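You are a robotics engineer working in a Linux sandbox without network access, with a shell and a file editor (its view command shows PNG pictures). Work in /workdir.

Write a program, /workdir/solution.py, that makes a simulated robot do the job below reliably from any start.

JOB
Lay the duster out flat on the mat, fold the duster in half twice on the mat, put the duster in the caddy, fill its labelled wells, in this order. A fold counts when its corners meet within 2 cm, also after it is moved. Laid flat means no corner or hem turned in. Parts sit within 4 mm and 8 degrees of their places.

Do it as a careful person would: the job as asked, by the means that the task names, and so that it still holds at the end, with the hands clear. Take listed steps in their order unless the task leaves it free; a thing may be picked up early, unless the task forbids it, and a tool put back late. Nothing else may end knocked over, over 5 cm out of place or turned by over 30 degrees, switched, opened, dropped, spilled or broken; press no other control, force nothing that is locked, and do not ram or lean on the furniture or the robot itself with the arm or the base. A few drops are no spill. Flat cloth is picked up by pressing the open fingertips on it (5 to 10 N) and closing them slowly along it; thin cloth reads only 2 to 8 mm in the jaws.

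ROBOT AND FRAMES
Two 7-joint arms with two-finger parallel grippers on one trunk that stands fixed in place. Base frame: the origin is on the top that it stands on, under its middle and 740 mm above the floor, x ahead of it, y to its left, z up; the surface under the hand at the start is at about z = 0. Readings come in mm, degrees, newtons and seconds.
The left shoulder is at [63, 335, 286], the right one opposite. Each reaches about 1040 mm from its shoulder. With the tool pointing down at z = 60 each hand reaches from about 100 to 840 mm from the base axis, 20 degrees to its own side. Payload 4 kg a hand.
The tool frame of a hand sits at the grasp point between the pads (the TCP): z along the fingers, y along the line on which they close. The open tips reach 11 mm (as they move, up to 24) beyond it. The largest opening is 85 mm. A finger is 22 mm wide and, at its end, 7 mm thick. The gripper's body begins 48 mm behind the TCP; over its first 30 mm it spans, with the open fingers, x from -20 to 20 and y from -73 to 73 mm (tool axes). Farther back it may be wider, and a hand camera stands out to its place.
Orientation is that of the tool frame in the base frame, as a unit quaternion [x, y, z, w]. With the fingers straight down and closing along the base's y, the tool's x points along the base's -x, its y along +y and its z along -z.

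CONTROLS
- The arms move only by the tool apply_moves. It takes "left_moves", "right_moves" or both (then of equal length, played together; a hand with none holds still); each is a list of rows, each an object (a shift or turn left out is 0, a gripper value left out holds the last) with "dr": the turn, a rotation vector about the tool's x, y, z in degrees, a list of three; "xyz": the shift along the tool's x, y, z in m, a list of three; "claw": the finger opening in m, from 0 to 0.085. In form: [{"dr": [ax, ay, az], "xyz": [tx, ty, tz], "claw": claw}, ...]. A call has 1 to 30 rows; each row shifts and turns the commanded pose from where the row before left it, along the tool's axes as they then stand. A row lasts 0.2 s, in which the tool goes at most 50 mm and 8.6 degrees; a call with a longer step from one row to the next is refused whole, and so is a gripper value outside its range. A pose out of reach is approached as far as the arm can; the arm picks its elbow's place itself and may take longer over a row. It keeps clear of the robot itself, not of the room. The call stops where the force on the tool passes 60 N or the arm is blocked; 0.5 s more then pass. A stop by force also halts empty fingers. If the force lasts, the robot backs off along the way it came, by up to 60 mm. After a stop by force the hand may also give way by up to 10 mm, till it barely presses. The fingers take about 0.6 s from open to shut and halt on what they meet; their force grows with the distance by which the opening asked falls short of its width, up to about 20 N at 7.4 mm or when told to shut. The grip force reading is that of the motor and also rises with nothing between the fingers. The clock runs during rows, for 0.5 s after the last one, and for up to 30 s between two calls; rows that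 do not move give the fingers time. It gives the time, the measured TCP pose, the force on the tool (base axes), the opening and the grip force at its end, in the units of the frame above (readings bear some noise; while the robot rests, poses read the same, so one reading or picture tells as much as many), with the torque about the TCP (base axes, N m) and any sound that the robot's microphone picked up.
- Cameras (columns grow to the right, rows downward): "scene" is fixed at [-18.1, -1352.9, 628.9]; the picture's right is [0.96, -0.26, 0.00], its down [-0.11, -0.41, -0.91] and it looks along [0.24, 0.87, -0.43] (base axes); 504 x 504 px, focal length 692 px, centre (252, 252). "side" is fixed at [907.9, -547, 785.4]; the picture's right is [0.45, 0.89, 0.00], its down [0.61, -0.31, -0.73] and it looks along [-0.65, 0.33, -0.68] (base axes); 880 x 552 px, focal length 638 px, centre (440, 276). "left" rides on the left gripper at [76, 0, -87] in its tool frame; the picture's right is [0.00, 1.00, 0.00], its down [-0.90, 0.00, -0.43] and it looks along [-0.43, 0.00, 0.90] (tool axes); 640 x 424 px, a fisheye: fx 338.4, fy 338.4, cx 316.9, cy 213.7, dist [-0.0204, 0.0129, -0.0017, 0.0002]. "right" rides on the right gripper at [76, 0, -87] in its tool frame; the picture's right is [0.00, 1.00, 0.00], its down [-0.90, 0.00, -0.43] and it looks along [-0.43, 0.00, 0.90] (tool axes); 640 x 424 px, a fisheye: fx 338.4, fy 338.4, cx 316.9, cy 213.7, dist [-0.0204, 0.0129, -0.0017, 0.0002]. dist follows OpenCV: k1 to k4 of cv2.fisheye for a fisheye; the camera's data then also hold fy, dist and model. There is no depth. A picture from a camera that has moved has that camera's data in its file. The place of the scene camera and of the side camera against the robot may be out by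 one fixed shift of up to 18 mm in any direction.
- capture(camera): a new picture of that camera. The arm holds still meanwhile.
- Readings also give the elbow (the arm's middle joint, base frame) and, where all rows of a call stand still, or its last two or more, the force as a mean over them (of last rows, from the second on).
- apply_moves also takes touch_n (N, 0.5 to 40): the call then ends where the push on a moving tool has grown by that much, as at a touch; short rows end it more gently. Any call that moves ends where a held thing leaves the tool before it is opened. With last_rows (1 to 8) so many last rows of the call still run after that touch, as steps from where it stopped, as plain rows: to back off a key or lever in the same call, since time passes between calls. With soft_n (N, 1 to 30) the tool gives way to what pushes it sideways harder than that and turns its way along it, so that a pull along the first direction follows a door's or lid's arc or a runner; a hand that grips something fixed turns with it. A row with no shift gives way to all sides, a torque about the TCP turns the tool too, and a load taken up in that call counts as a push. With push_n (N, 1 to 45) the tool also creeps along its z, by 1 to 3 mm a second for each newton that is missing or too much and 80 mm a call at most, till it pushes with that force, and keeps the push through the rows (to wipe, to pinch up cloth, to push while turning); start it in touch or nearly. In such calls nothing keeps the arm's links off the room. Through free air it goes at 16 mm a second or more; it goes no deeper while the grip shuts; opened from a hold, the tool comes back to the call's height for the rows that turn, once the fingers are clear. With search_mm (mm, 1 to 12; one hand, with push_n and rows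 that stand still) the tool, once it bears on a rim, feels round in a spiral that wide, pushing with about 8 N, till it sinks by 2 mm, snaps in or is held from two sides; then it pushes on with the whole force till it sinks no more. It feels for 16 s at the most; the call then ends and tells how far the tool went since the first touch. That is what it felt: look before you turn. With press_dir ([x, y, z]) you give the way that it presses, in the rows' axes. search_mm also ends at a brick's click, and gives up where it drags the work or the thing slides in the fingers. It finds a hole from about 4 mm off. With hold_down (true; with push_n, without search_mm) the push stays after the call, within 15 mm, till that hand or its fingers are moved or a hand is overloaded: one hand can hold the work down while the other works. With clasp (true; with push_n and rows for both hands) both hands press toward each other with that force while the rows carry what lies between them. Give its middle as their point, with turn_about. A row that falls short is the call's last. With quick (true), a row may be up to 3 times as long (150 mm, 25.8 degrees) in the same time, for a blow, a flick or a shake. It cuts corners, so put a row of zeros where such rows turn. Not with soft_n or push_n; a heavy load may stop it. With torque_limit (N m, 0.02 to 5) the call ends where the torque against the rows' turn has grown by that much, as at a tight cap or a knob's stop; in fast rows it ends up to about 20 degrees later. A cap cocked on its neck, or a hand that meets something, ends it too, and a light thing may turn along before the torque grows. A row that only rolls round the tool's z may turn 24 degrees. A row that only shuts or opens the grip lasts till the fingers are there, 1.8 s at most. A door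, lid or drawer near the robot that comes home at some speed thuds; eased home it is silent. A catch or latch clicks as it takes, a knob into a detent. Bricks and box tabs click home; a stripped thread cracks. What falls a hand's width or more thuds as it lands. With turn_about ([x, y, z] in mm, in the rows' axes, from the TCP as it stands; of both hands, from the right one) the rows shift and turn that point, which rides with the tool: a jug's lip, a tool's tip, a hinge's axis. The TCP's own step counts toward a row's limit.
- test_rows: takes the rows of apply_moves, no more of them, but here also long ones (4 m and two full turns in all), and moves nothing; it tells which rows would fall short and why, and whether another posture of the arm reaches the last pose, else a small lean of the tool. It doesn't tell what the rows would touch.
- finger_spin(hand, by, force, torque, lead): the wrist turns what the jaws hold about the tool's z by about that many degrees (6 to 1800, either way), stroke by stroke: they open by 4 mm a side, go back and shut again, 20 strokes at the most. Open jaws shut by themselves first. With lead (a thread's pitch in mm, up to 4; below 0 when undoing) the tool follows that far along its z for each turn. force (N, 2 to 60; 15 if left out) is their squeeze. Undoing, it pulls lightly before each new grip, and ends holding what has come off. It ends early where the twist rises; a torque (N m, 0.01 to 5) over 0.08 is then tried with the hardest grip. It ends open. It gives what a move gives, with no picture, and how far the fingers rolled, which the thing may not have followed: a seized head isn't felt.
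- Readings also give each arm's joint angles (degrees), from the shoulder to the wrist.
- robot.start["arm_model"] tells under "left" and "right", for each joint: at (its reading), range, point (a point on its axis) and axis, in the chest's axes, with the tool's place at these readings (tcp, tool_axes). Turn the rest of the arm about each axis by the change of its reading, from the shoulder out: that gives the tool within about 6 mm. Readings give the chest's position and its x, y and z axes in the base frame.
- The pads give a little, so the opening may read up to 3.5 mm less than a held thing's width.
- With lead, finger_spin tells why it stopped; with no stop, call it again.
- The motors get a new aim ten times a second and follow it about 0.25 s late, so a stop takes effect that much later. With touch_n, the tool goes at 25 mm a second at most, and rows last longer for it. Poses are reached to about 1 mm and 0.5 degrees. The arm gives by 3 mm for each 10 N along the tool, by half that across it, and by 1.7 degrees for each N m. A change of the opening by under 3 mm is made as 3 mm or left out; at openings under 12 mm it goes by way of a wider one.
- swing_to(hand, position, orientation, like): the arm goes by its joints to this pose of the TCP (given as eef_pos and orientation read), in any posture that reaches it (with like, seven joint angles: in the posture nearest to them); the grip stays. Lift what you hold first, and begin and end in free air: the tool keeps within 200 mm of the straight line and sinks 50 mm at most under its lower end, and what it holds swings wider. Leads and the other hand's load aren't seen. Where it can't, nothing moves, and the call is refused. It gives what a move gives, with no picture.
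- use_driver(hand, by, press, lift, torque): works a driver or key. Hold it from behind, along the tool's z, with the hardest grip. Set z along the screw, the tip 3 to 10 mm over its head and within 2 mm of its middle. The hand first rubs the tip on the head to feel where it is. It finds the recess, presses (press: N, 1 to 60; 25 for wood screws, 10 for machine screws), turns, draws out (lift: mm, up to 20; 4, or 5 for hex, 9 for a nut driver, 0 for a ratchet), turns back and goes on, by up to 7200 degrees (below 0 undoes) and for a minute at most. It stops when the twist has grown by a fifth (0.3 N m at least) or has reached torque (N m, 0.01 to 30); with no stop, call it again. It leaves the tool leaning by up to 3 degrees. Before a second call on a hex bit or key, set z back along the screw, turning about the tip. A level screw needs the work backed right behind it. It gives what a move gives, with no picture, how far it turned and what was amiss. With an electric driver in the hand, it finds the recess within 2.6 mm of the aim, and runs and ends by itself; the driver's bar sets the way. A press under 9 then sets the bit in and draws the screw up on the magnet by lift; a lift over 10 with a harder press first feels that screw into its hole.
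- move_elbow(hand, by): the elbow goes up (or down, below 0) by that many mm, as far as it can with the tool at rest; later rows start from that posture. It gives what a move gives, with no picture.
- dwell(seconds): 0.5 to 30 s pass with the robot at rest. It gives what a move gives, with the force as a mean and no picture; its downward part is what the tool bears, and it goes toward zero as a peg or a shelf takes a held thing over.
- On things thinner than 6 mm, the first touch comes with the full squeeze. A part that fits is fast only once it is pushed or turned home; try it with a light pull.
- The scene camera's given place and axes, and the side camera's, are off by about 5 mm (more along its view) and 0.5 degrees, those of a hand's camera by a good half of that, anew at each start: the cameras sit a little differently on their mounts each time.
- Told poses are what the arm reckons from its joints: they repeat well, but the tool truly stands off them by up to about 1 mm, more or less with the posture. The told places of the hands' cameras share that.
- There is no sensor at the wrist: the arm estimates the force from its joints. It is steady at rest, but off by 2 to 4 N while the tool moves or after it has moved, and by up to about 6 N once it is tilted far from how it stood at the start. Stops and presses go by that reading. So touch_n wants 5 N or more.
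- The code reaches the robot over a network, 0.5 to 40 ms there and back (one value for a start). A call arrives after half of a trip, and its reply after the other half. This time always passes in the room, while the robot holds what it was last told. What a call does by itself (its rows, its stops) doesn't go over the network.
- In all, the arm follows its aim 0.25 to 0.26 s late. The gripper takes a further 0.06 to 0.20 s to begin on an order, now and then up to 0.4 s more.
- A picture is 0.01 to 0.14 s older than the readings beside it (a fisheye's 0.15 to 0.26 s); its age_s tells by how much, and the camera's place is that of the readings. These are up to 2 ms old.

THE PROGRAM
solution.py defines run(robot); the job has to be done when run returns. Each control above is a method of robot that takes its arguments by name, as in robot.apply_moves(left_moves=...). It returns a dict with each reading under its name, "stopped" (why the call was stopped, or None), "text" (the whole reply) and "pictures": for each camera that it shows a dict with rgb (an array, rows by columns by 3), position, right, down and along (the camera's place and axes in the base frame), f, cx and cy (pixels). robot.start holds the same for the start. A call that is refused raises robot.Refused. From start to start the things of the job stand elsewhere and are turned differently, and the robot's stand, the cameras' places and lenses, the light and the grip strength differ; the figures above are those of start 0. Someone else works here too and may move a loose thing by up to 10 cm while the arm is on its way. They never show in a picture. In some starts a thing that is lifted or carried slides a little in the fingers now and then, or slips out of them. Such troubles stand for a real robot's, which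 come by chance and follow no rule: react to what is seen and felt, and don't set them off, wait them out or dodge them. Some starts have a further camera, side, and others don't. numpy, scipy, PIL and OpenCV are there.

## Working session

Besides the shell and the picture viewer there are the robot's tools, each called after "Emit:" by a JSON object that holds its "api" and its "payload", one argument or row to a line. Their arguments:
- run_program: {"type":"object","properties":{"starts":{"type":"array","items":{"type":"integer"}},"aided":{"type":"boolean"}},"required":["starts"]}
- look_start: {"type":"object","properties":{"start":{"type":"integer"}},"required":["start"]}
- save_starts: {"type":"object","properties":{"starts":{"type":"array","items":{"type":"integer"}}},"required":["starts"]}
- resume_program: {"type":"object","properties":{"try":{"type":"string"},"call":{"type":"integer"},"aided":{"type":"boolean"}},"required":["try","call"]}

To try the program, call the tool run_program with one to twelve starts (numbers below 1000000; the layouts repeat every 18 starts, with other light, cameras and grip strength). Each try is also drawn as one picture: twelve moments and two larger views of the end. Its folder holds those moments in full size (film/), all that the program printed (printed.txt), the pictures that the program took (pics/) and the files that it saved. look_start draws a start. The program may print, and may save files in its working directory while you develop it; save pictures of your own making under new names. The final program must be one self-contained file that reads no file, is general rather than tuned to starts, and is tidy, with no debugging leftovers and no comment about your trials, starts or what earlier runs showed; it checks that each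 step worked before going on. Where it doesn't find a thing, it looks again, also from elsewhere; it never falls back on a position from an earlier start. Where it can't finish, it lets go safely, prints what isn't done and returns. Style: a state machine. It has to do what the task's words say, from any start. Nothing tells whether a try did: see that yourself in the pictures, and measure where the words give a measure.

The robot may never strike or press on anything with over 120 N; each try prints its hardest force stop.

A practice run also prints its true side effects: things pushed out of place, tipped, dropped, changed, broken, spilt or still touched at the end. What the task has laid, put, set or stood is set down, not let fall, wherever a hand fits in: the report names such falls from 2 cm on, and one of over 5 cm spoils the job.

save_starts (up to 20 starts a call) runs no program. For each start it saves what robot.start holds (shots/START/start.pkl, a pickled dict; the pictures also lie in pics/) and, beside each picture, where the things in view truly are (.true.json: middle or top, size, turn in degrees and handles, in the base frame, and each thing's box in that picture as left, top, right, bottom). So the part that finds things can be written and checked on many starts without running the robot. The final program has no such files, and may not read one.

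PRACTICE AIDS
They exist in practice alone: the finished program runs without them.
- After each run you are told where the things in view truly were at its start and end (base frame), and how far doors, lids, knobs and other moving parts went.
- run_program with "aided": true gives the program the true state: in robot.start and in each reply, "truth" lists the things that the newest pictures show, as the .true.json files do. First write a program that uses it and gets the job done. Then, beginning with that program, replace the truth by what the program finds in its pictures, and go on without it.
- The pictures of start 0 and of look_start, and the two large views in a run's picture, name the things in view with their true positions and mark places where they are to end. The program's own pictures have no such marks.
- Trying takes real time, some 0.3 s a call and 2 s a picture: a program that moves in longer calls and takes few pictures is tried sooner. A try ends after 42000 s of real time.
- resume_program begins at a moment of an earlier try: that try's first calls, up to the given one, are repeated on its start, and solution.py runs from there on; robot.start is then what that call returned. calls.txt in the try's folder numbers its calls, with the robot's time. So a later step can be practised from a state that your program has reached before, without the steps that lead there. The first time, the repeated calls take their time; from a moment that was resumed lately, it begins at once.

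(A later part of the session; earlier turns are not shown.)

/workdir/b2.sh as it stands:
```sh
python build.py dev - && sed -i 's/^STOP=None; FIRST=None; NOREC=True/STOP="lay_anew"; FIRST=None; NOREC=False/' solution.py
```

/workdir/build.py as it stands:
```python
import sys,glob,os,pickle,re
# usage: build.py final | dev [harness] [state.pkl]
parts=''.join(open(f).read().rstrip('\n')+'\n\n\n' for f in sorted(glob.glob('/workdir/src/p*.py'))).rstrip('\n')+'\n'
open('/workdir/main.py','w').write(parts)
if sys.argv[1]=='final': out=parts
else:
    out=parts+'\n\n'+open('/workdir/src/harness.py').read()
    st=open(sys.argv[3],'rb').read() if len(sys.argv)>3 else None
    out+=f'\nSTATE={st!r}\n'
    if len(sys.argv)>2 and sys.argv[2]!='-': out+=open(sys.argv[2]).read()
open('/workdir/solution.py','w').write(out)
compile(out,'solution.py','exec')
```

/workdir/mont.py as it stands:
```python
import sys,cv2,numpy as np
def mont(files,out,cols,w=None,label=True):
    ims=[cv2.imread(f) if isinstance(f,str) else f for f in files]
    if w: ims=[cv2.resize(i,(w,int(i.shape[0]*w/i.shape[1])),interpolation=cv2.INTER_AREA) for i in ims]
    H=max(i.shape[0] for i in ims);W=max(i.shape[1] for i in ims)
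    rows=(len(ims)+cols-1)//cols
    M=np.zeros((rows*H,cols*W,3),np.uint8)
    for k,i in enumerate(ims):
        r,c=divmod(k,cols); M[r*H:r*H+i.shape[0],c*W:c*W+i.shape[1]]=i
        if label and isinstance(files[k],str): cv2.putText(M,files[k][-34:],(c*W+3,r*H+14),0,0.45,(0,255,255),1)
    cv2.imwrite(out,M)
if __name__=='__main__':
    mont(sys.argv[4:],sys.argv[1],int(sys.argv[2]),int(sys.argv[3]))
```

Emit:
{"api": "run_program", "payload": {
  "starts": [167,168,169,170,171,172,173,174,175,176,177,178]
}}

```text
start 167: the program ran to its end; ended at 373 s after 208 calls; force stops 0; side effects: none; picture: runs/202_start167/film.png
truly, at the start (base frame, mm): duster middle [466.0, -448.0, 17.0], its own corners [[320.0, -467.0, 12.0], [471.0, -601.0, 5.0], [582.0, -484.0, 5.0], [443.0, -305.0, 5.0]], 35% lying open; mat top [110.0, -103.0, 2.0], turned 45.0 degrees; caddy top [463.0, -447.0, 4.0], turned 47.0 degrees; caddy middle [490.0, -419.0, 13.0], turned -43.0 degrees; tool oil dropper middle [228.0, -455.0, 54.0], turned -172.0 degrees; polish tin middle [323.0, -252.0, 24.0], turned -44.0 degrees; grease stick middle [263.0, -380.0, 40.0], turned 171.0 degrees; round brush middle [295.0, -304.0, 53.0], turned -50.0 degrees; deep twenty-four socket middle [584.0, -682.0, 33.0], turned -57.0 degrees; short thirty-two socket middle [524.0, -744.0, 19.0], turned 151.0 degrees; spark plug socket middle [641.0, -624.0, 32.0], turned -66.0 degrees; tall socket extension middle [638.0, -740.0, 63.0], turned -75.0 degrees; deep eighteen socket middle [576.0, -797.0, 33.0], turned 165.0 degrees; drive adaptor middle [705.0, -565.0, 20.0], turned -58.0 degrees; deep twenty-seven socket middle [698.0, -679.0, 33.0], turned -60.0 degrees
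truly, at the end (base frame, mm): duster middle [465.0, -443.0, 9.0], its own corners [[466.0, -315.0, 7.0], [469.0, -320.0, 8.0], [464.0, -328.0, 12.0], [465.0, -324.0, 5.0]], 27% lying open; mat top [110.0, -103.0, 2.0], turned 45.0 degrees; caddy top [463.0, -447.0, 4.0], turned 47.0 degrees; caddy middle [490.0, -418.0, 13.0], turned -43.0 degrees; tool oil dropper middle [509.0, -271.0, 58.0], turned 168.0 degrees; polish tin middle [555.0, -316.0, 27.0], turned -58.0 degrees; grease stick middle [599.0, -356.0, 44.0], turned 129.0 degrees; round brush middle [637.0, -392.0, 57.0], turned -88.0 degrees; spark plug socket middle [641.0, -624.0, 32.0], turned -66.0 degrees; deep twenty-four socket middle [584.0, -682.0, 33.0], turned -57.0 degrees; drive adaptor middle [705.0, -565.0, 20.0], turned -58.0 degrees; short thirty-two socket middle [524.0, -744.0, 19.0], turned 151.0 degrees; tall socket extension middle [638.0, -740.0, 63.0], turned -75.0 degrees; deep twenty-seven socket middle [698.0, -679.0, 33.0], turned -60.0 degrees; short twenty-four socket middle [756.0, -619.0, 19.0], turned 175.0 degrees; deep eighteen socket middle [576.0, -797.0, 33.0], turned 165.0 degrees
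The job is done.

start 168: the program ran to its end; ended at 391 s after 224 calls; force stops 0; side effects: none; picture: runs/202_start168/film.png
truly, at the start (base frame, mm): duster middle [397.0, -514.0, 17.0], its own corners [[255.0, -551.0, 12.0], [421.0, -664.0, 5.0], [517.0, -535.0, 5.0], [356.0, -374.0, 5.0]], 35% lying open; mat top [110.0, -103.0, 2.0], turned 45.0 degrees; caddy top [394.0, -513.0, 4.0], turned 54.0 degrees; caddy middle [417.0, -481.0, 13.0], turned -36.0 degrees; tool oil dropper middle [256.0, -383.0, 54.0], turned 10.0 degrees; polish tin middle [415.0, -163.0, 24.0], turned 163.0 degrees; grease stick middle [164.0, -302.0, 42.0], turned 2.0 degrees; round brush middle [323.0, -303.0, 53.0], turned -28.0 degrees; deep twenty-four socket middle [584.0, -682.0, 33.0], turned -57.0 degrees; spark plug socket middle [641.0, -624.0, 32.0], turned -66.0 degrees; short thirty-two socket middle [524.0, -744.0, 19.0], turned 151.0 degrees; tall socket extension middle [638.0, -740.0, 63.0], turned -75.0 degrees; drive adaptor middle [705.0, -565.0, 20.0], turned -58.0 degrees
truly, at the end (base frame, mm): duster middle [399.0, -508.0, 9.0], its own corners [[388.0, -380.0, 7.0], [387.0, -385.0, 8.0], [384.0, -394.0, 11.0], [387.0, -389.0, 5.0]], 26% lying open; mat top [110.0, -103.0, 2.0], turned 45.0 degrees; caddy top [394.0, -512.0, 4.0], turned 54.0 degrees; caddy middle [417.0, -481.0, 13.0], turned -36.0 degrees; tool oil dropper middle [418.0, -333.0, 58.0], turned -11.0 degrees; polish tin middle [469.0, -369.0, 27.0], turned 155.0 degrees; grease stick middle [518.0, -406.0, 44.0], turned 74.0 degrees; round brush middle [560.0, -435.0, 57.0], turned -52.0 degrees; deep twenty-four socket middle [584.0, -682.0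, 33.0], turned -57.0 degrees; spark plug socket middle [641.0, -624.0, 32.0], turned -66.0 degrees; short thirty-two socket middle [524.0, -744.0, 19.0], turned 151.0 degrees; tall socket extension middle [638.0, -740.0, 63.0], turned -75.0 degrees; drive adaptor middle [705.0, -565.0, 20.0], turned -58.0 degrees; deep eighteen socket middle [576.0, -797.0, 33.0], turned 165.0 degrees; deep twenty-seven socket middle [698.0, -679.0, 33.0], turned -60.0 degrees; short twenty-four socket middle [756.0, -619.0, 19.0], turned 175.0 degrees
park: a move was stopped: stopped in row 15 (right hand): the held thing left the tool; the commanded pose is now the measured one
The job is done.

start 169: the program ran to its end; ended at 1394 s after 631 calls; force stops 0; side effects: none; picture: runs/202_start169/film.png
truly, at the start (base frame, mm): duster middle [437.0, -494.0, 17.0], its own corners [[291.0, -505.0, 12.0], [434.0, -647.0, 5.0], [551.0, -537.0, 5.0], [423.0, -349.0, 5.0]], 35% lying open; mat top [110.0, -103.0, 2.0], turned 45.0 degrees; caddy top [435.0, -493.0, 4.0], turned 44.0 degrees; caddy middle [463.0, -466.0, 13.0], turned -46.0 degrees; tool oil dropper middle [218.0, -432.0, 54.0], turned 139.0 degrees; polish tin middle [372.0, -196.0, 24.0], turned -146.0 degrees; grease stick middle [393.0, -261.0, 40.0], turned 37.0 degrees; round brush middle [272.0, -324.0, 53.0], turned -59.0 degrees; deep twenty-four socket middle [584.0, -682.0, 33.0], turned -57.0 degrees; spark plug socket middle [641.0, -624.0, 32.0], turned -66.0 degrees; short thirty-two socket middle [524.0, -744.0, 19.0], turned 151.0 degrees; tall socket extension middle [638.0, -740.0, 63.0], turned -75.0 degrees; drive adaptor middle [705.0, -565.0, 20.0], turned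 -58.0 degrees; deep twenty-seven socket middle [698.0, -679.0, 33.0], turned -60.0 degrees; deep eighteen socket middle [576.0, -797.0, 33.0], turned 165.0 degrees; short twenty-four socket middle [756.0, -619.0, 19.0], turned 175.0 degrees
truly, at the end (base frame, mm): duster middle [176.0, -118.0, 8.0], its own corners [[242.0, 63.0, 15.0], [10.0, -180.0, 8.0], [212.0, -363.0, 1.0], [291.0, -60.0, 3.0]], 63% lying open; mat top [110.0, -103.0, 2.0], turned 45.0 degrees; caddy top [435.0, -493.0, 4.0], turned 44.0 degrees; caddy middle [463.0, -466.0, 13.0], turned -46.0 degrees; tool oil dropper middle [593.0, -144.0, 54.0], turned 17.0 degrees; polish tin middle [716.0, -328.0, 23.0], turned -144.0 degrees; grease stick middle [698.0, -246.0, 40.0], turned 37.0 degrees; round brush middle [647.0, -196.0, 53.0], turned -75.0 degrees
park: a move was stopped: stopped in row 24 (right hand): the held thing left the tool; the commanded pose is now the measured one
fold_twice: the second fold is not even
lay_anew: a move was stopped: stopped in row 11 (left hand): the arm was blocked (upper arm on something outside); the commanded pose is now the measured one
lay_anew: a move was stopped: stopped in row 7 (left hand): the arm was blocked (upper arm on something outside); the commanded pose is now the measured one
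lay_anew: the duster does not lie open
park: the grease cannot be reached
park: the grease cannot be reached
park: the grease cannot be reached
park: the grease cannot be reached
lay_anew: the duster does not lie open
lay_anew: a move fell short of its pose
smooth: the duster does not lie flat
smooth: the duster does not lie flat
smooth: the duster does not lie flat
Not done: lay the duster flat, fold it once, fold it again, put it in the caddy, put the oil in its well, put the polish in its well, put the grease in its well, put the brush in its well.

start 170: the program ran to its end; ended at 376 s after 207 calls; force stops 0; side effects: none; picture: runs/202_start170/film.png
truly, at the start (base frame, mm): duster middle [383.0, -504.0, 17.0], its own corners [[239.0, -530.0, 12.0], [396.0, -656.0, 5.0], [501.0, -534.0, 5.0], [354.0, -361.0, 5.0]], 35% lying open; mat top [110.0, -103.0, 2.0], turned 45.0 degrees; caddy top [381.0, -503.0, 4.0], turned 50.0 degrees; caddy middle [406.0, -473.0, 13.0], turned -40.0 degrees; tool oil dropper middle [200.0, -438.0, 54.0], turned -49.0 degrees; polish tin middle [222.0, -360.0, 23.0], turned 78.0 degrees; grease stick middle [164.0, -401.0, 40.0], turned -56.0 degrees; round brush middle [325.0, -264.0, 53.0], turned -43.0 degrees; deep twenty-four socket middle [584.0, -682.0, 33.0], turned -57.0 degrees; spark plug socket middle [641.0, -624.0, 32.0], turned -66.0 degrees; short thirty-two socket middle [524.0, -744.0, 19.0], turned 151.0 degrees; tall socket extension middle [638.0, -740.0, 63.0], turned -75.0 degrees
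truly, at the end (base frame, mm): duster middle [382.0, -502.0, 9.0], its own corners [[380.0, -374.0, 7.0], [384.0, -378.0, 8.0], [379.0, -386.0, 11.0], [378.0, -384.0, 5.0]], 26% lying open; mat top [110.0, -103.0, 2.0], turned 45.0 degrees; caddy top [381.0, -504.0, 4.0], turned 50.0 degrees; caddy middle [407.0, -474.0, 13.0], turned -40.0 degrees; tool oil dropper middle [419.0, -327.0, 58.0], turned -73.0 degrees; polish tin middle [468.0, -369.0, 27.0], turned 137.0 degrees; grease stick middle [514.0, -408.0, 44.0], turned 138.0 degrees; round brush middle [552.0, -441.0, 57.0], turned -67.0 degrees; deep twenty-four socket middle [584.0, -682.0, 33.0], turned -57.0 degrees; spark plug socket middle [641.0, -624.0, 32.0], turned -66.0 degrees; short thirty-two socket middle [524.0, -744.0, 19.0], turned 151.0 degrees; tall socket extension middle [638.0, -740.0, 63.0], turned -75.0 degrees; drive adaptor middle [705.0, -565.0, 20.0], turned -58.0 degrees; deep eighteen socket middle [576.0, -797.0, 33.0], turned 165.0 degrees; deep twenty-seven socket middle [698.0, -679.0, 33.0], turned -60.0 degrees; short twenty-four socket middle [756.0, -619.0, 19.0], turned 175.0 degrees
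The job is done.

start 171: the program ran to its end; ended at 451 s after 241 calls; force stops 0; side effects: none; picture: runs/202_start171/film.png
truly, at the start (base frame, mm): duster middle [409.0, -511.0, 17.0], its own corners [[263.0, -524.0, 12.0], [407.0, -664.0, 5.0], [523.0, -552.0, 5.0], [393.0, -367.0, 5.0]], 35% lying open; mat top [110.0, -103.0, 2.0], turned 45.0 degrees; caddy top [407.0, -510.0, 4.0], turned 45.0 degrees; caddy middle [434.0, -483.0, 13.0], turned -45.0 degrees; tool oil dropper middle [206.0, -420.0, 54.0], turned -105.0 degrees; polish tin middle [362.0, -257.0, 23.0], turned 96.0 degrees; grease stick middle [258.0, -356.0, 40.0], turned -135.0 degrees; round brush middle [316.0, -374.0, 53.0], turned -57.0 degrees; deep twenty-four socket middle [584.0, -682.0, 33.0], turned -57.0 degrees; spark plug socket middle [641.0, -624.0, 32.0], turned -66.0 degrees; short thirty-two socket middle [524.0, -744.0, 19.0], turned 151.0 degrees; tall socket extension middle [638.0, -740.0, 63.0], turned -75.0 degrees; drive adaptor middle [705.0, -565.0, 20.0], turned -58.0 degrees
truly, at the end (base frame, mm): duster middle [410.0, -512.0, 9.0], its own corners [[413.0, -387.0, 7.0], [418.0, -385.0, 7.0], [411.0, -394.0, 11.0], [414.0, -399.0, 5.0]], 27% lying open; mat top [110.0, -103.0, 2.0], turned 45.0 degrees; caddy top [406.0, -509.0, 4.0], turned 44.0 degrees; caddy middle [434.0, -482.0, 13.0], turned -46.0 degrees; tool oil dropper middle [459.0, -336.0, 58.0], turned -109.0 degrees; polish tin middle [503.0, -381.0, 27.0], turned 81.0 degrees; grease stick middle [546.0, -425.0, 44.0], turned -148.0 degrees; round brush middle [583.0, -461.0, 57.0], turned -78.0 degrees; deep twenty-four socket middle [584.0,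 -682.0, 33.0], turned -57.0 degrees; spark plug socket middle [641.0, -624.0, 32.0], turned -66.0 degrees; short thirty-two socket middle [524.0, -744.0, 19.0], turned 151.0 degrees; tall socket extension middle [638.0, -740.0, 63.0], turned -75.0 degrees; drive adaptor middle [705.0, -565.0, 20.0], turned -58.0 degrees; deep eighteen socket middle [576.0, -797.0, 33.0], turned 165.0 degrees; deep twenty-seven socket middle [698.0, -679.0, 33.0], turned -60.0 degrees; short twenty-four socket middle [756.0, -619.0, 19.0], turned 175.0 degrees
fold_once: the duster does not rise evenly
The job is done.

start 172: the program ran to its end; ended at 357 s after 208 calls; force stops 0; side effects: none; picture: runs/202_start172/film.png
truly, at the start (base frame, mm): duster middle [475.0, -422.0, 17.0], its own corners [[329.0, -411.0, 12.0], [450.0, -572.0, 5.0], [582.0, -480.0, 5.0], [482.0, -276.0, 5.0]], 34% lying open; mat top [110.0, -103.0, 2.0], turned 45.0 degrees; caddy top [473.0, -420.0, 4.0], turned 36.0 degrees; caddy middle [505.0, -398.0, 13.0], turned -54.0 degrees; tool oil dropper middle [239.0, -440.0, 54.0], turned -92.0 degrees; polish tin middle [356.0, -237.0, 23.0], turned -18.0 degrees; grease stick middle [458.0, -188.0, 40.0], turned -69.0 degrees; round brush middle [283.0, -365.0, 53.0], turned -75.0 degrees; spark plug socket middle [641.0, -624.0, 32.0], turned -66.0 degrees; deep twenty-four socket middle [584.0, -682.0, 33.0], turned -57.0 degrees; drive adaptor middle [705.0, -565.0, 20.0], turned -58.0 degrees; short thirty-two socket middle [524.0, -744.0, 19.0], turned 151.0 degrees; tall socket extension middle [638.0, -740.0, 63.0], turned -75.0 degrees; deep twenty-seven socket middle [698.0, -679.0, 33.0], turned -60.0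 degrees
truly, at the end (base frame, mm): duster middle [474.0, -416.0, 9.0], its own corners [[496.0, -290.0, 7.0], [500.0, -295.0, 8.0], [492.0, -301.0, 12.0], [493.0, -298.0, 5.0]], 26% lying open; mat top [110.0, -103.0, 2.0], turned 45.0 degrees; caddy top [473.0, -421.0, 4.0], turned 35.0 degrees; caddy middle [505.0, -398.0, 13.0], turned -55.0 degrees; tool oil dropper middle [552.0, -258.0, 58.0], turned -116.0 degrees; polish tin middle [590.0, -311.0, 27.0], turned -51.0 degrees; grease stick middle [625.0, -360.0, 44.0], turned -96.0 degrees; round brush middle [655.0, -401.0, 57.0], turned -116.0 degrees; spark plug socket middle [641.0, -624.0, 32.0], turned -66.0 degrees; drive adaptor middle [705.0, -565.0, 20.0], turned -58.0 degrees; deep twenty-four socket middle [584.0, -682.0, 33.0], turned -57.0 degrees; deep twenty-seven socket middle [698.0, -679.0, 33.0], turned -60.0 degrees; tall socket extension middle [638.0, -740.0, 63.0], turned -75.0 degrees; short thirty-two socket middle [524.0, -744.0, 19.0], turned 151.0 degrees; short twenty-four socket middle [756.0, -619.0, 19.0], turned 175.0 degrees; deep eighteen socket middle [576.0, -797.0, 33.0], turned 165.0 degrees
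The job is done.

start 173: the program ran to its end; ended at 407 s after 230 calls; force stops 0; side effects: none; picture: runs/202_start173/film.png
truly, at the start (base frame, mm): duster middle [464.0, -454.0, 17.0], its own corners [[320.0, -486.0, 12.0], [483.0, -606.0, 5.0], [583.0, -480.0, 5.0], [428.0, -313.0, 5.0]], 35% lying open; mat top [110.0, -103.0, 2.0], turned 45.0 degrees; caddy top [461.0, -454.0, 4.0], turned 52.0 degrees; caddy middle [485.0, -423.0, 13.0], turned -38.0 degrees; tool oil dropper middle [174.0, -433.0, 54.0], turned -163.0 degrees; polish tin middle [370.0, -238.0, 23.0], turned 126.0 degrees; grease stick middle [277.0, -375.0, 40.0], turned 76.0 degrees; round brush middle [311.0, -289.0, 53.0], turned -53.0 degrees; deep twenty-four socket middle [584.0, -682.0, 33.0], turned -57.0 degrees; spark plug socket middle [641.0, -624.0, 32.0], turned -66.0 degrees; short thirty-two socket middle [524.0, -744.0, 19.0], turned 151.0 degrees; tall socket extension middle [638.0, -740.0, 63.0], turned -75.0 degrees; deep eighteen socket middle [576.0, -797.0, 33.0], turned 165.0 degrees; drive adaptor middle [705.0, -565.0, 20.0], turned -58.0 degrees; deep twenty-seven socket middle [698.0, -679.0, 33.0], turned -60.0 degrees
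truly, at the end (base frame, mm): duster middle [460.0, -446.0, 10.0], its own corners [[449.0, -324.0, 7.0], [450.0, -324.0, 8.0], [453.0, -325.0, 10.0], [448.0, -334.0, 5.0]], 26% lying open; mat top [110.0, -103.0, 2.0], turned 45.0 degrees; caddy top [463.0, -447.0, 4.0], turned 51.0 degrees; caddy middle [488.0, -417.0, 13.0], turned -39.0 degrees; tool oil dropper middle [495.0, -269.0, 58.0], turned -162.0 degrees; polish tin middle [544.0, -309.0, 27.0], turned 42.0 degrees; grease stick middle [592.0, -347.0, 44.0], turned 32.0 degrees; round brush middle [633.0, -378.0, 57.0], turned -71.0 degrees; spark plug socket middle [641.0, -624.0, 32.0], turned -66.0 degrees; deep twenty-four socket middle [584.0, -682.0, 33.0], turned -57.0 degrees; drive adaptor middle [705.0, -565.0, 20.0], turned -58.0 degrees; short thirty-two socket middle [524.0, -744.0, 19.0], turned 151.0 degrees; tall socket extension middle [638.0, -740.0, 63.0], turned -75.0 degrees; deep twenty-seven socket middle [698.0, -679.0, 33.0], turned -60.0 degrees; short twenty-four socket middle [756.0, -619.0, 19.0], turned 175.0 degrees; deep eighteen socket middle [576.0, -797.0, 33.0], turned 165.0 degrees
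The job is done.

start 174: the program ran to its end; ended at 360 s after 207 calls; force stops 0; side effects: none; picture: runs/202_start174/film.png
truly, at the start (base frame, mm): duster middle [470.0, -455.0, 17.0], its own corners [[325.0, -478.0, 12.0], [479.0, -608.0, 5.0], [587.0, -488.0, 5.0], [443.0, -312.0, 5.0]], 35% lying open; mat top [110.0, -103.0, 2.0], turned 45.0 degrees; caddy top [468.0, -454.0, 4.0], turned 49.0 degrees; caddy middle [493.0, -425.0, 13.0], turned -41.0 degrees; tool oil dropper middle [431.0, -216.0, 54.0], turned -153.0 degrees; polish tin middle [358.0, -268.0, 23.0], turned -32.0 degrees; grease stick middle [248.0, -443.0, 40.0], turned -13.0 degrees; round brush middle [284.0, -373.0, 53.0], turned -13.0 degrees; deep twenty-four socket middle [584.0, -682.0, 33.0], turned -57.0 degrees; short thirty-two socket middle [524.0, -744.0, 19.0], turned 151.0 degrees; tall socket extension middle [638.0, -740.0, 63.0], turned -75.0 degrees; spark plug socket middle [641.0, -624.0, 32.0], turned -66.0 degrees; deep eighteen socket middle [576.0, -797.0, 33.0], turned 165.0 degrees; deep twenty-seven socket middle [698.0, -679.0, 33.0], turned -60.0 degrees; drive adaptor middle [705.0, -565.0, 20.0], turned -58.0 degrees
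truly, at the end (base frame, mm): duster middle [468.0, -451.0, 9.0], its own corners [[466.0, -325.0, 7.0], [473.0, -327.0, 7.0], [467.0, -335.0, 11.0], [463.0, -334.0, 5.0]], 27% lying open; mat top [110.0, -103.0, 2.0], turned 45.0 degrees; caddy top [467.0, -454.0, 4.0], turned 49.0 degrees; caddy middle [493.0, -425.0, 13.0], turned -41.0 degrees; tool oil dropper middle [507.0, -278.0, 58.0], turned 180.0 degrees; polish tin middle [555.0, -320.0, 27.0], turned -81.0 degrees; grease stick middle [600.0, -360.0, 44.0], turned -31.0 degrees; round brush middle [639.0, -395.0, 57.0], turned -40.0 degrees; spark plug socket middle [641.0, -624.0, 32.0], turned -66.0 degrees; deep twenty-four socket middle [584.0, -682.0, 33.0], turned -57.0 degrees; drive adaptor middle [705.0, -565.0, 20.0], turned -58.0 degrees; short thirty-two socket middle [524.0, -744.0, 19.0], turned 151.0 degrees; tall socket extension middle [638.0, -740.0, 63.0], turned -75.0 degrees; deep twenty-seven socket middle [698.0, -679.0, 33.0], turned -60.0 degrees; short twenty-four socket middle [756.0, -619.0, 19.0], turned 175.0 degrees; deep eighteen socket middle [576.0, -797.0, 33.0], turned 165.0 degrees
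The job is done.

start 175: the program ran to its end; ended at 695 s after 337 calls; force stops 0; side effects: none; picture: runs/202_start175/film.png
truly, at the start (base frame, mm): duster middle [440.0, -480.0, 17.0], its own corners [[293.0, -486.0, 12.0], [431.0, -633.0, 5.0], [552.0, -527.0, 5.0], [430.0, -335.0, 5.0]], 35% lying open; mat top [110.0, -103.0, 2.0], turned 45.0 degrees; caddy top [438.0, -479.0, 4.0], turned 42.0 degrees; caddy middle [467.0, -453.0, 13.0], turned -48.0 degrees; tool oil dropper middle [213.0, -437.0, 54.0], turned 8.0 degrees; polish tin middle [357.0, -204.0, 24.0], turned -16.0 degrees; grease stick middle [252.0, -367.0, 40.0], turned -11.0 degrees; round brush middle [354.0, -316.0, 53.0], turned -47.0 degrees; spark plug socket middle [641.0, -623.0, 32.0], turned -66.0 degrees; deep twenty-four socket middle [585.0, -682.0, 33.0], turned -57.0 degrees; drive adaptor middle [705.0, -565.0, 20.0], turned -58.0 degrees; short thirty-two socket middle [524.0, -744.0, 19.0], turned 151.0 degrees; tall socket extension middle [639.0, -740.0, 63.0], turned -75.0 degrees; deep twenty-seven socket middle [699.0, -679.0, 33.0], turned -60.0 degrees
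truly, at the end (base frame, mm): duster middle [206.0, -126.0, 4.0], its own corners [[-47.0, -118.0, 3.0], [209.0, -371.0, 1.0], [448.0, -135.0, 1.0], [193.0, 118.0, 4.0]], 95% lying open; mat top [110.0, -103.0, 2.0], turned 45.0 degrees; caddy top [437.0, -478.0, 4.0], turned 42.0 degrees; caddy middle [466.0, -452.0, 13.0], turned -48.0 degrees; tool oil dropper middle [598.0, -144.0, 54.0], turned 24.0 degrees; polish tin middle [717.0, -331.0, 23.0], turned -18.0 degrees; grease stick middle [649.0, -196.0, 40.0], turned 93.0 degrees; round brush middle [699.0, -247.0, 53.0], turned -47.0 degrees
fold_once: the duster does not rise evenly
fold_once: the duster does not rise evenly
fold_once: the duster does not rise evenly
fold_once: the duster was not pinched evenly
fold_once: the duster was not pinched evenly
fold_once: the duster was not pinched evenly
fold_once: the duster was not pinched evenly
fold_once: the duster was not pinched evenly
Not done: lay the duster flat, fold it once, fold it again, put it in the caddy, put the oil in its well, put the polish in its well, put the grease in its well, put the brush in its well.

start 176: the program ran to its end; ended at 490 s after 278 calls; force stops 0; side effects: none; picture: runs/202_start176/film.png
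truly, at the start (base frame, mm): duster middle [435.0, -515.0, 17.0], its own corners [[290.0, -540.0, 12.0], [447.0, -667.0, 5.0], [553.0, -545.0, 5.0], [405.0, -372.0, 5.0]], 35% lying open; mat top [110.0, -103.0, 2.0], turned 45.0 degrees; caddy top [432.0, -514.0, 4.0], turned 50.0 degrees; caddy middle [458.0, -484.0, 13.0], turned -40.0 degrees; tool oil dropper middle [188.0, -400.0, 54.0], turned 135.0 degrees; polish tin middle [336.0, -277.0, 23.0], turned -133.0 degrees; grease stick middle [244.0, -361.0, 40.0], turned 47.0 degrees; round brush middle [297.0, -335.0, 53.0], turned -26.0 degrees; deep twenty-four socket middle [585.0, -682.0, 33.0], turned -57.0 degrees; spark plug socket middle [641.0, -623.0, 32.0], turned -66.0 degrees; short thirty-two socket middle [524.0, -744.0, 19.0], turned 151.0 degrees; drive adaptor middle [705.0, -565.0, 20.0], turned -58.0 degrees; tall socket extension middle [639.0, -740.0, 63.0], turned -75.0 degrees; deep twenty-seven socket middle [699.0, -679.0, 33.0], turned -60.0 degrees; deep eighteen socket middle [576.0, -797.0, 33.0], turned 165.0 degrees; short twenty-four socket middle [756.0, -619.0, 19.0], turned 175.0 degrees
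truly, at the end (base frame, mm): duster middle [431.0, -508.0, 9.0], its own corners [[420.0, -381.0, 7.0], [419.0, -384.0, 10.0], [415.0, -391.0, 12.0], [422.0, -392.0, 5.0]], 26% lying open; mat top [110.0, -103.0, 2.0], turned 45.0 degrees; caddy top [432.0, -514.0, 4.0], turned 50.0 degrees; caddy middle [458.0, -485.0, 13.0], turned -40.0 degrees; tool oil dropper middle [469.0, -337.0, 58.0], turned -162.0 degrees; polish tin middle [518.0, -379.0, 27.0], turned -150.0 degrees; grease stick middle [565.0, -418.0, 44.0], turned 134.0 degrees; round brush middle [603.0, -451.0, 57.0], turned -65.0 degrees; deep twenty-four socket middle [585.0, -682.0, 33.0], turned -57.0 degrees; spark plug socket middle [641.0, -623.0, 32.0], turned -66.0 degrees; short thirty-two socket middle [524.0, -744.0, 19.0], turned 151.0 degrees; tall socket extension middle [639.0, -740.0, 63.0], turned -75.0 degrees; drive adaptor middle [705.0, -565.0, 20.0], turned -58.0 degrees; deep twenty-seven socket middle [699.0, -679.0, 33.0], turned -60.0 degrees; deep eighteen socket middle [576.0, -797.0, 33.0], turned 165.0 degrees; short twenty-four socket middle [756.0, -619.0, 19.0], turned 175.0 degrees
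park: a move was stopped: stopped in row 7 (right hand): the held thing left the tool; the commanded pose is now the measured one
fill: a move was stopped: stopped in row 11 (right hand): the held thing left the tool; the commanded pose is now the measured one
fill: a move was stopped: stopped in row 5 (right hand): the held thing left the tool; the commanded pose is now the measured one
The job is done.

start 177: the program ran to its end; ended at 427 s after 235 calls; force stops 0; side effects: none; picture: runs/202_start177/film.png
truly, at the start (base frame, mm): duster middle [387.0, -528.0, 17.0], its own corners [[241.0, -531.0, 12.0], [377.0, -680.0, 5.0], [499.0, -575.0, 5.0], [379.0, -382.0, 5.0]], 34% lying open; mat top [110.0, -103.0, 2.0], turned 45.0 degrees; caddy top [385.0, -526.0, 4.0], turned 41.0 degrees; caddy middle [414.0, -501.0, 13.0], turned -49.0 degrees; tool oil dropper middle [220.0, -458.0, 54.0], turned -64.0 degrees; polish tin middle [426.0, -239.0, 23.0], turned 106.0 degrees; grease stick middle [262.0, -380.0, 40.0], turned -72.0 degrees; round brush middle [301.0, -332.0, 53.0], turned -40.0 degrees; deep twenty-four socket middle [584.0, -682.0, 33.0], turned -57.0 degrees; spark plug socket middle [641.0, -624.0, 32.0], turned -66.0 degrees; short thirty-two socket middle [524.0, -744.0, 19.0], turned 151.0 degrees; drive adaptor middle [705.0, -565.0, 20.0], turned -58.0 degrees; tall socket extension middle [638.0, -740.0, 63.0], turned -75.0 degrees; deep twenty-seven socket middle [698.0, -679.0, 33.0], turned -60.0 degrees
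truly, at the end (base frame, mm): duster middle [396.0, -530.0, 10.0], its own corners [[417.0, -409.0, 5.0], [411.0, -405.0, 6.0], [405.0, -409.0, 8.0], [420.0, -420.0, 5.0]], 27% lying open; mat top [110.0, -103.0, 2.0], turned 45.0 degrees; caddy top [385.0, -528.0, 4.0], turned 41.0 degrees; caddy middle [414.0, -503.0, 13.0], turned -49.0 degrees; tool oil dropper middle [449.0, -359.0, 58.0], turned -87.0 degrees; polish tin middle [489.0, -408.0, 27.0], turned 64.0 degrees; grease stick middle [530.0, -454.0, 44.0], turned -120.0 degrees; round brush middle [563.0, -493.0, 57.0], turned -80.0 degrees; deep twenty-four socket middle [584.0, -682.0, 33.0], turned -57.0 degrees; short thirty-two socket middle [524.0, -744.0, 19.0], turned 151.0 degrees; spark plug socket middle [641.0, -624.0, 32.0], turned -66.0 degrees; tall socket extension middle [638.0, -740.0, 63.0], turned -75.0 degrees; deep eighteen socket middle [576.0, -797.0, 33.0], turned 165.0 degrees; drive adaptor middle [705.0, -565.0, 20.0], turned -58.0 degrees; deep twenty-seven socket middle [698.0, -679.0, 33.0], turned -60.0 degrees; short twenty-four socket middle [756.0, -619.0, 19.0], turned 175.0 degrees
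park: a move was stopped: stopped in row 13 (right hand): the held thing left the tool; the commanded pose is now the measured one
The job is done.

start 178: the program ran to its end; ended at 424 s after 234 calls; force stops 0; side effects: none; picture: runs/202_start178/film.png
truly, at the start (base frame, mm): duster middle [471.0, -451.0, 17.0], its own corners [[329.0, -489.0, 12.0], [496.0, -602.0, 5.0], [591.0, -472.0, 5.0], [430.0, -312.0, 5.0]], 35% lying open; mat top [110.0, -103.0, 2.0], turned 45.0 degrees; caddy top [469.0, -450.0, 4.0], turned 55.0 degrees; caddy middle [491.0, -419.0, 13.0], turned -35.0 degrees; tool oil dropper middle [200.0, -504.0, 54.0], turned -159.0 degrees; polish tin middle [381.0, -212.0, 23.0], turned 88.0 degrees; grease stick middle [316.0, -273.0, 40.0], turned 41.0 degrees; round brush middle [230.0, -375.0, 53.0], turned -62.0 degrees; deep twenty-four socket middle [584.0, -682.0, 33.0], turned -57.0 degrees; spark plug socket middle [641.0, -624.0, 32.0], turned -66.0 degrees; short thirty-two socket middle [524.0, -744.0, 19.0], turned 151.0 degrees
truly, at the end (base frame, mm): duster middle [472.0, -444.0, 9.0], its own corners [[459.0, -318.0, 7.0], [463.0, -320.0, 8.0], [458.0, -329.0, 12.0], [459.0, -326.0, 5.0]], 26% lying open; mat top [110.0, -103.0, 2.0], turned 45.0 degrees; caddy top [471.0, -446.0, 4.0], turned 54.0 degrees; caddy middle [494.0, -414.0, 13.0], turned -36.0 degrees; tool oil dropper middle [496.0, -266.0, 58.0], turned -171.0 degrees; polish tin middle [547.0, -304.0, 27.0], turned 65.0 degrees; grease stick middle [596.0, -339.0, 44.0], turned 26.0 degrees; round brush middle [637.0, -369.0, 57.0], turned -98.0 degrees; spark plug socket middle [641.0, -624.0, 32.0], turned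 -66.0 degrees; deep twenty-four socket middle [584.0, -682.0, 33.0], turned -57.0 degrees; drive adaptor middle [705.0, -565.0, 20.0], turned -58.0 degrees; short thirty-two socket middle [524.0, -744.0, 19.0], turned 151.0 degrees; tall socket extension middle [638.0, -740.0, 63.0], turned -75.0 degrees; deep twenty-seven socket middle [698.0, -679.0, 33.0], turned -60.0 degrees; short twenty-four socket middle [756.0, -619.0, 19.0], turned 175.0 degrees; deep eighteen socket middle [576.0, -797.0, 33.0], turned 165.0 degrees
fold_once: the duster does not rise evenly
The job is done.
```

```bash
cd /workdir; ls runs/202_start175 | head; sed -n 1,3p runs/202_start175/calls.txt | cut -c1-400; cat pc.py; grep -n "push_n" runs/202_start175/calls.txt | cut -c1-260 | head -40
```

```text
calls.txt
film
film.png
pics
printed.txt
solution.py
1 0.1 s capture
2 4.1 s apply_moves
3 4.2 s capture
import sys,glob
# pc.py RUN CALL... -> picture files by calls.txt numbers
def pic(run,call):
    caps=[int(l.split()[0]) for l in open(f'runs/{run}/calls.txt') if 'capture' in l]
    fs=[f for f in sorted(glob.glob(f'runs/{run}/pics/*.png')) if '/000_' not in f]
    return fs[caps.index(int(call))]
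if __name__=='__main__': print(*[pic(sys.argv[1],c) for c in sys.argv[2:]])
```

View /workdir/runs/202_start169/film.png

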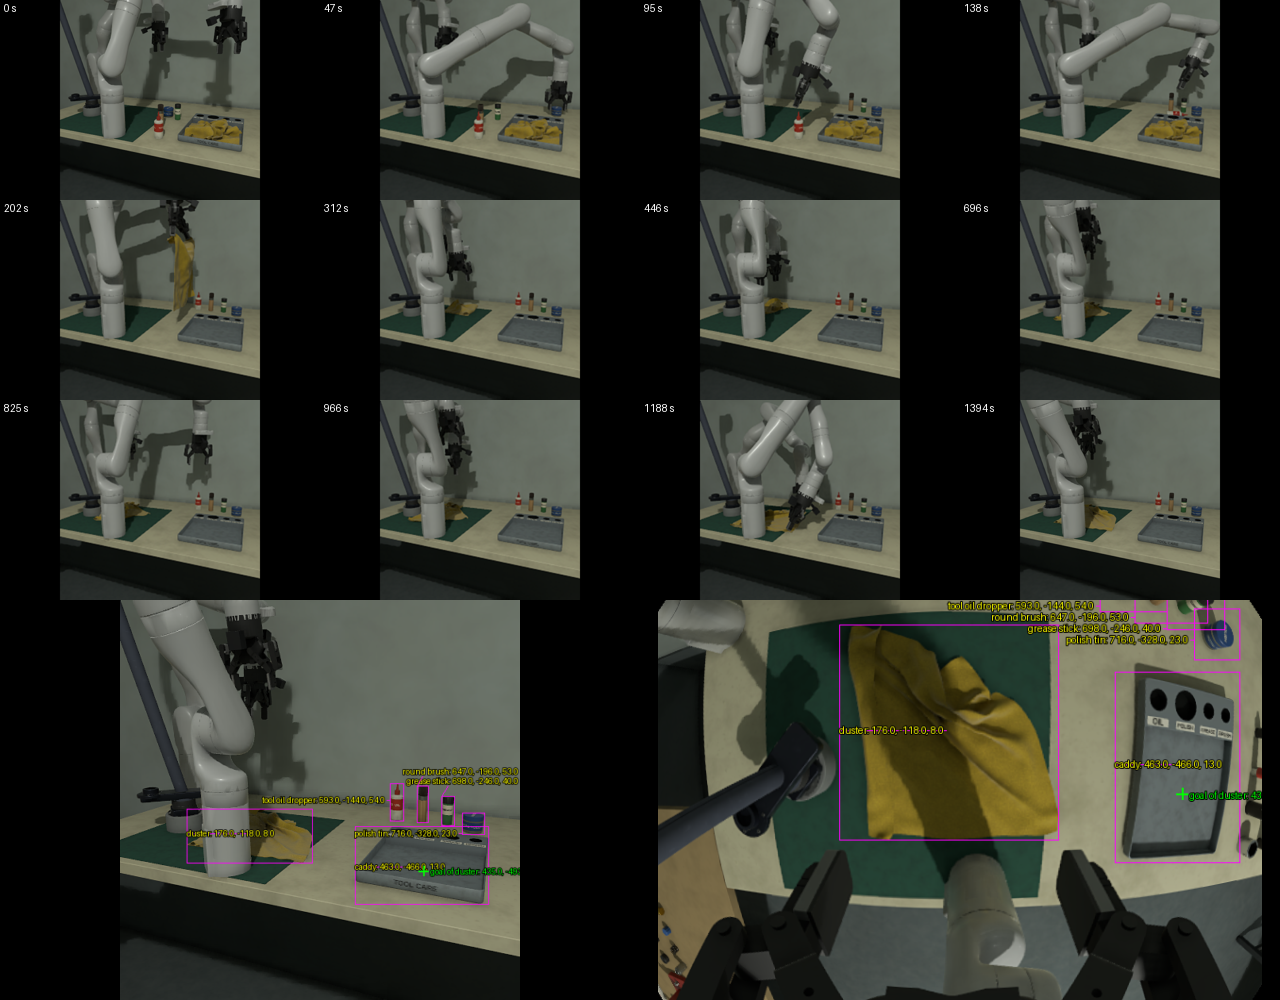

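```bash
cd /workdir; sh b2.sh; awk '$2>255 && $2<400 && $4=="capture"{printf "%s(%s) ",$1,$2}' runs/202_start169/calls.txt; python mont.py a.png 3 640 $(python pc.py 202_start169 $(awk '$2>270 && $2<360 && $4=="capture"{print $1}' runs/202_start169/calls.txt | head -9))
```

```text
132(266.4) 138(280.6) 143(291.4) 145(295.6) 154(309.9) 159(316.8) 161(321.3) 163(324.4) 165(330.8) 169(339.6) 
```

View /workdir/a.png

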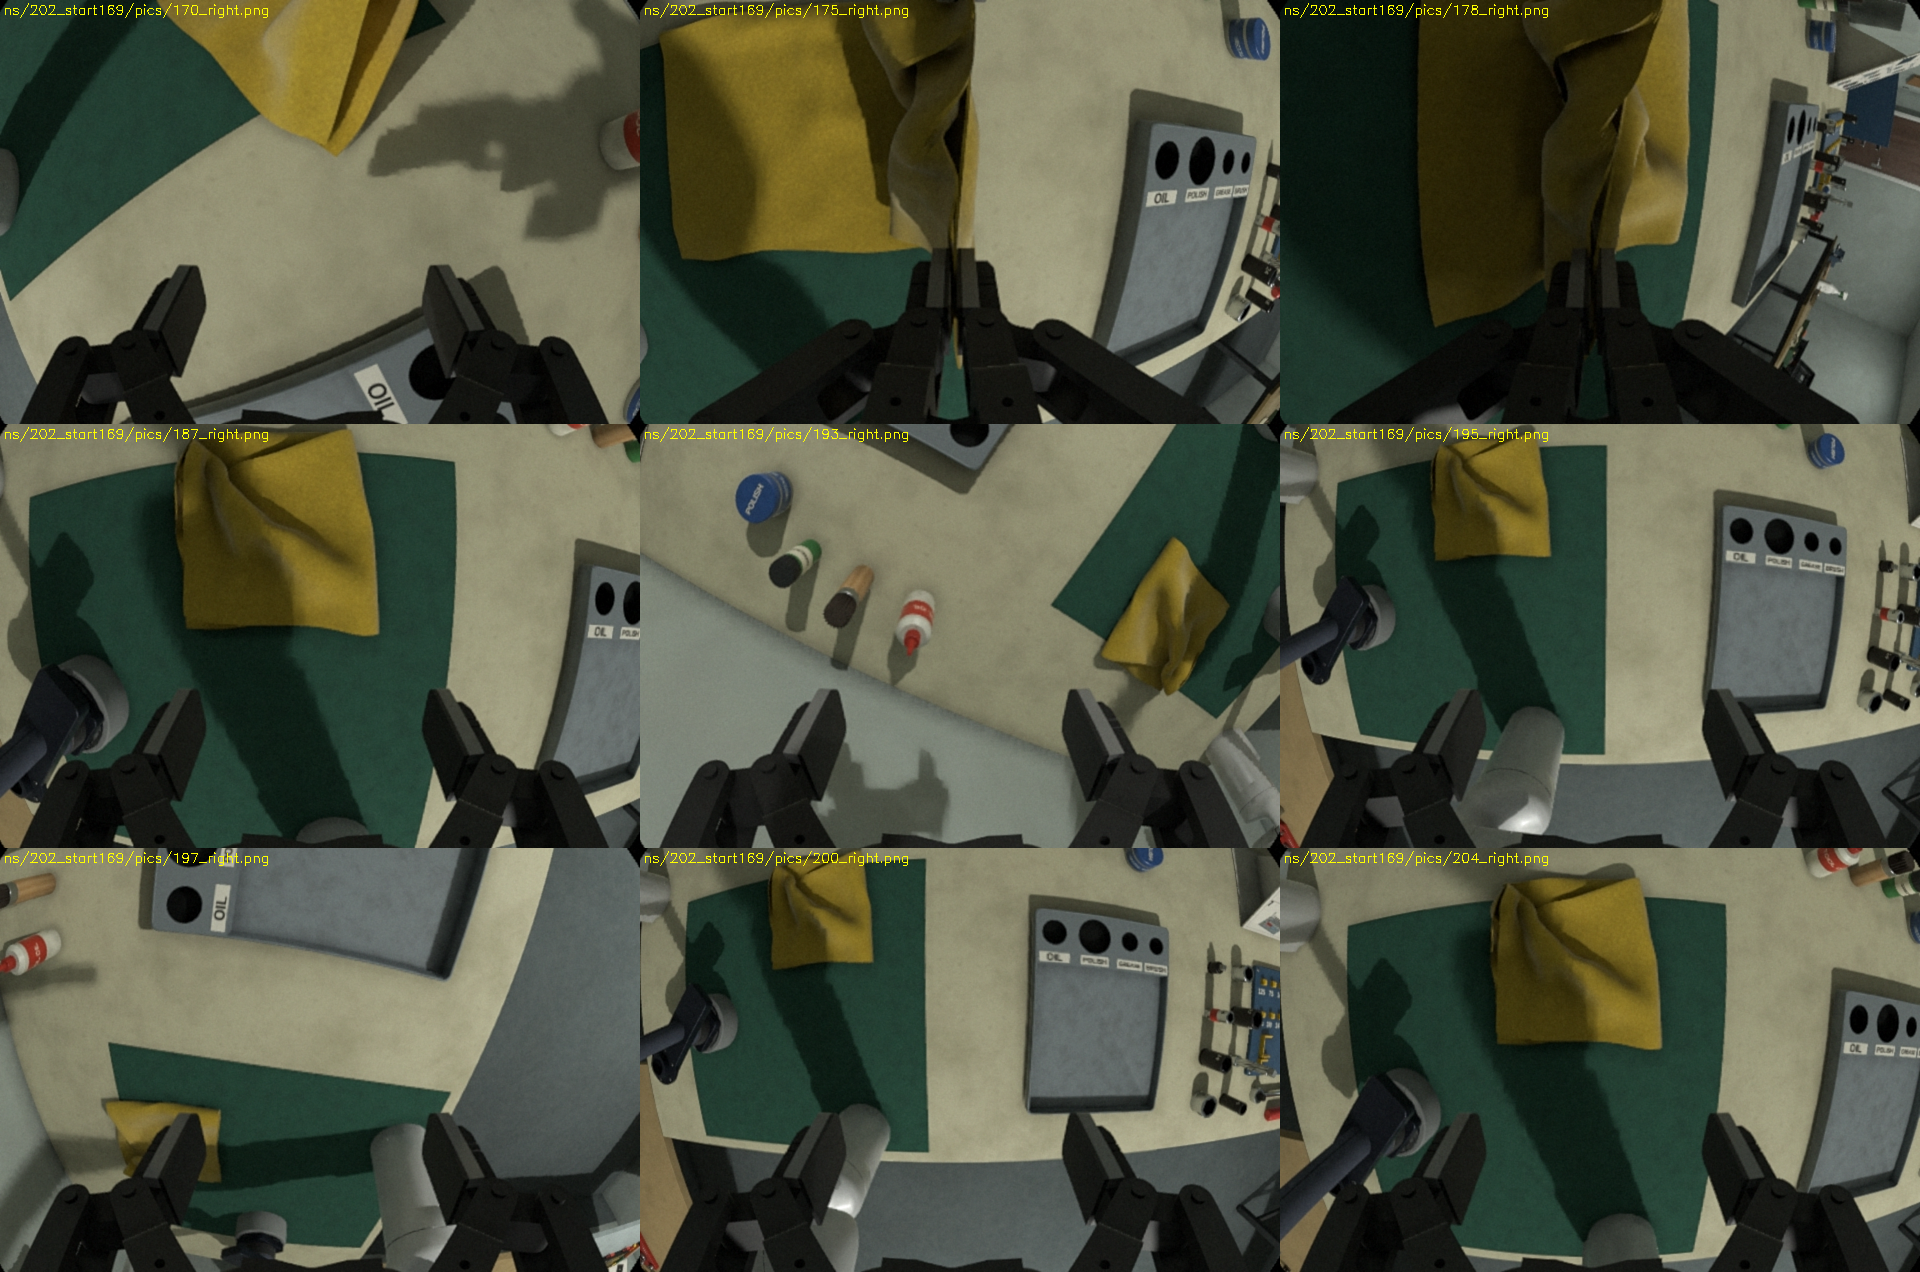

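Emit:
{"api": "run_program", "payload": {
  "starts": [169,175],
  "aided": true
}}

```text
start 169: the program ran to its end; ended at 385 s after 214 calls; force stops 0; side effects: none; picture: runs/203_start169/film.png
truly, at the start (base frame, mm): duster middle [437.0, -494.0, 17.0], its own corners [[291.0, -505.0, 12.0], [434.0, -647.0, 5.0], [551.0, -537.0, 5.0], [423.0, -349.0, 5.0]], 35% lying open; mat top [110.0, -103.0, 2.0], turned 45.0 degrees; caddy top [435.0, -493.0, 4.0], turned 44.0 degrees; caddy middle [463.0, -466.0, 13.0], turned -46.0 degrees; tool oil dropper middle [218.0, -432.0, 54.0], turned 139.0 degrees; polish tin middle [372.0, -196.0, 24.0], turned -146.0 degrees; grease stick middle [393.0, -261.0, 40.0], turned 37.0 degrees; round brush middle [272.0, -324.0, 53.0], turned -59.0 degrees; deep twenty-four socket middle [584.0, -682.0, 33.0], turned -57.0 degrees; spark plug socket middle [641.0, -624.0, 32.0], turned -66.0 degrees; short thirty-two socket middle [524.0, -744.0, 19.0], turned 151.0 degrees; tall socket extension middle [638.0, -740.0, 63.0], turned -75.0 degrees; drive adaptor middle [705.0, -565.0, 20.0], turned -58.0 degrees; deep twenty-seven socket middle [698.0, -679.0, 33.0], turned -60.0 degrees; deep eighteen socket middle [576.0, -797.0, 33.0], turned 165.0 degrees; short twenty-four socket middle [756.0, -619.0, 19.0], turned 175.0 degrees
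truly, at the end (base frame, mm): duster middle [442.0, -490.0, 9.0], its own corners [[440.0, -365.0, 7.0], [449.0, -364.0, 7.0], [451.0, -375.0, 12.0], [442.0, -375.0, 5.0]], 26% lying open; mat top [110.0, -103.0, 2.0], turned 45.0 degrees; caddy top [435.0, -495.0, 4.0], turned 43.0 degrees; caddy middle [464.0, -468.0, 13.0], turned -47.0 degrees; tool oil dropper middle [491.0, -323.0, 58.0], turned -83.0 degrees; polish tin middle [536.0, -370.0, 27.0], turned -156.0 degrees; grease stick middle [577.0, -414.0, 44.0], turned 14.0 degrees; round brush middle [613.0, -451.0, 57.0], turned -72.0 degrees; deep twenty-four socket middle [584.0, -682.0, 33.0], turned -57.0 degrees; spark plug socket middle [641.0, -624.0, 32.0], turned -66.0 degrees; short thirty-two socket middle [524.0, -744.0, 19.0], turned 151.0 degrees; drive adaptor middle [705.0, -565.0, 20.0], turned -58.0 degrees; tall socket extension middle [638.0, -740.0, 63.0], turned -75.0 degrees; deep twenty-seven socket middle [698.0, -679.0, 33.0], turned -60.0 degrees; deep eighteen socket middle [576.0, -797.0, 33.0], turned 165.0 degrees; short twenty-four socket middle [756.0, -619.0, 19.0], turned 175.0 degrees
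The job is done.

start 175: the program ran to its end; ended at 416 s after 224 calls; force stops 0; side effects: none; picture: runs/203_start175/film.png
truly, at the start (base frame, mm): duster middle [440.0, -480.0, 17.0], its own corners [[293.0, -486.0, 12.0], [431.0, -633.0, 5.0], [552.0, -527.0, 5.0], [430.0, -335.0, 5.0]], 35% lying open; mat top [110.0, -103.0, 2.0], turned 45.0 degrees; caddy top [438.0, -479.0, 4.0], turned 42.0 degrees; caddy middle [467.0, -453.0, 13.0], turned -48.0 degrees; tool oil dropper middle [213.0, -437.0, 54.0], turned 8.0 degrees; polish tin middle [357.0, -204.0, 24.0], turned -16.0 degrees; grease stick middle [252.0, -367.0, 40.0], turned -11.0 degrees; round brush middle [354.0, -316.0, 53.0], turned -47.0 degrees; spark plug socket middle [641.0, -623.0, 32.0], turned -66.0 degrees; deep twenty-four socket middle [585.0, -682.0, 33.0], turned -57.0 degrees; drive adaptor middle [705.0, -565.0, 20.0], turned -58.0 degrees; short thirty-two socket middle [524.0, -744.0, 19.0], turned 151.0 degrees; tall socket extension middle [639.0, -740.0, 63.0], turned -75.0 degrees; deep twenty-seven socket middle [699.0, -679.0, 33.0], turned -60.0 degrees
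truly, at the end (base frame, mm): duster middle [448.0, -470.0, 9.0], its own corners [[458.0, -345.0, 7.0], [460.0, -346.0, 8.0], [455.0, -352.0, 12.0], [456.0, -356.0, 5.0]], 27% lying open; mat top [110.0, -103.0, 2.0], turned 45.0 degrees; caddy top [438.0, -478.0, 4.0], turned 42.0 degrees; caddy middle [467.0, -452.0, 13.0], turned -48.0 degrees; tool oil dropper middle [500.0, -307.0, 58.0], turned 1.0 degrees; polish tin middle [542.0, -354.0, 27.0], turned -125.0 degrees; grease stick middle [583.0, -399.0, 44.0], turned 77.0 degrees; round brush middle [617.0, -438.0, 57.0], turned -72.0 degrees; spark plug socket middle [641.0, -623.0, 32.0], turned -66.0 degrees; deep twenty-four socket middle [585.0, -682.0, 33.0], turned -57.0 degrees; drive adaptor middle [705.0, -565.0, 20.0], turned -58.0 degrees; short thirty-two socket middle [524.0, -744.0, 19.0], turned 151.0 degrees; tall socket extension middle [639.0, -740.0, 63.0], turned -75.0 degrees; deep twenty-seven socket middle [699.0, -679.0, 33.0], turned -60.0 degrees; deep eighteen socket middle [576.0, -797.0, 33.0], turned 165.0 degrees; short twenty-four socket middle [756.0, -619.0, 19.0], turned 175.0 degrees
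fill: the polish is not in the hand
The job is done.
```

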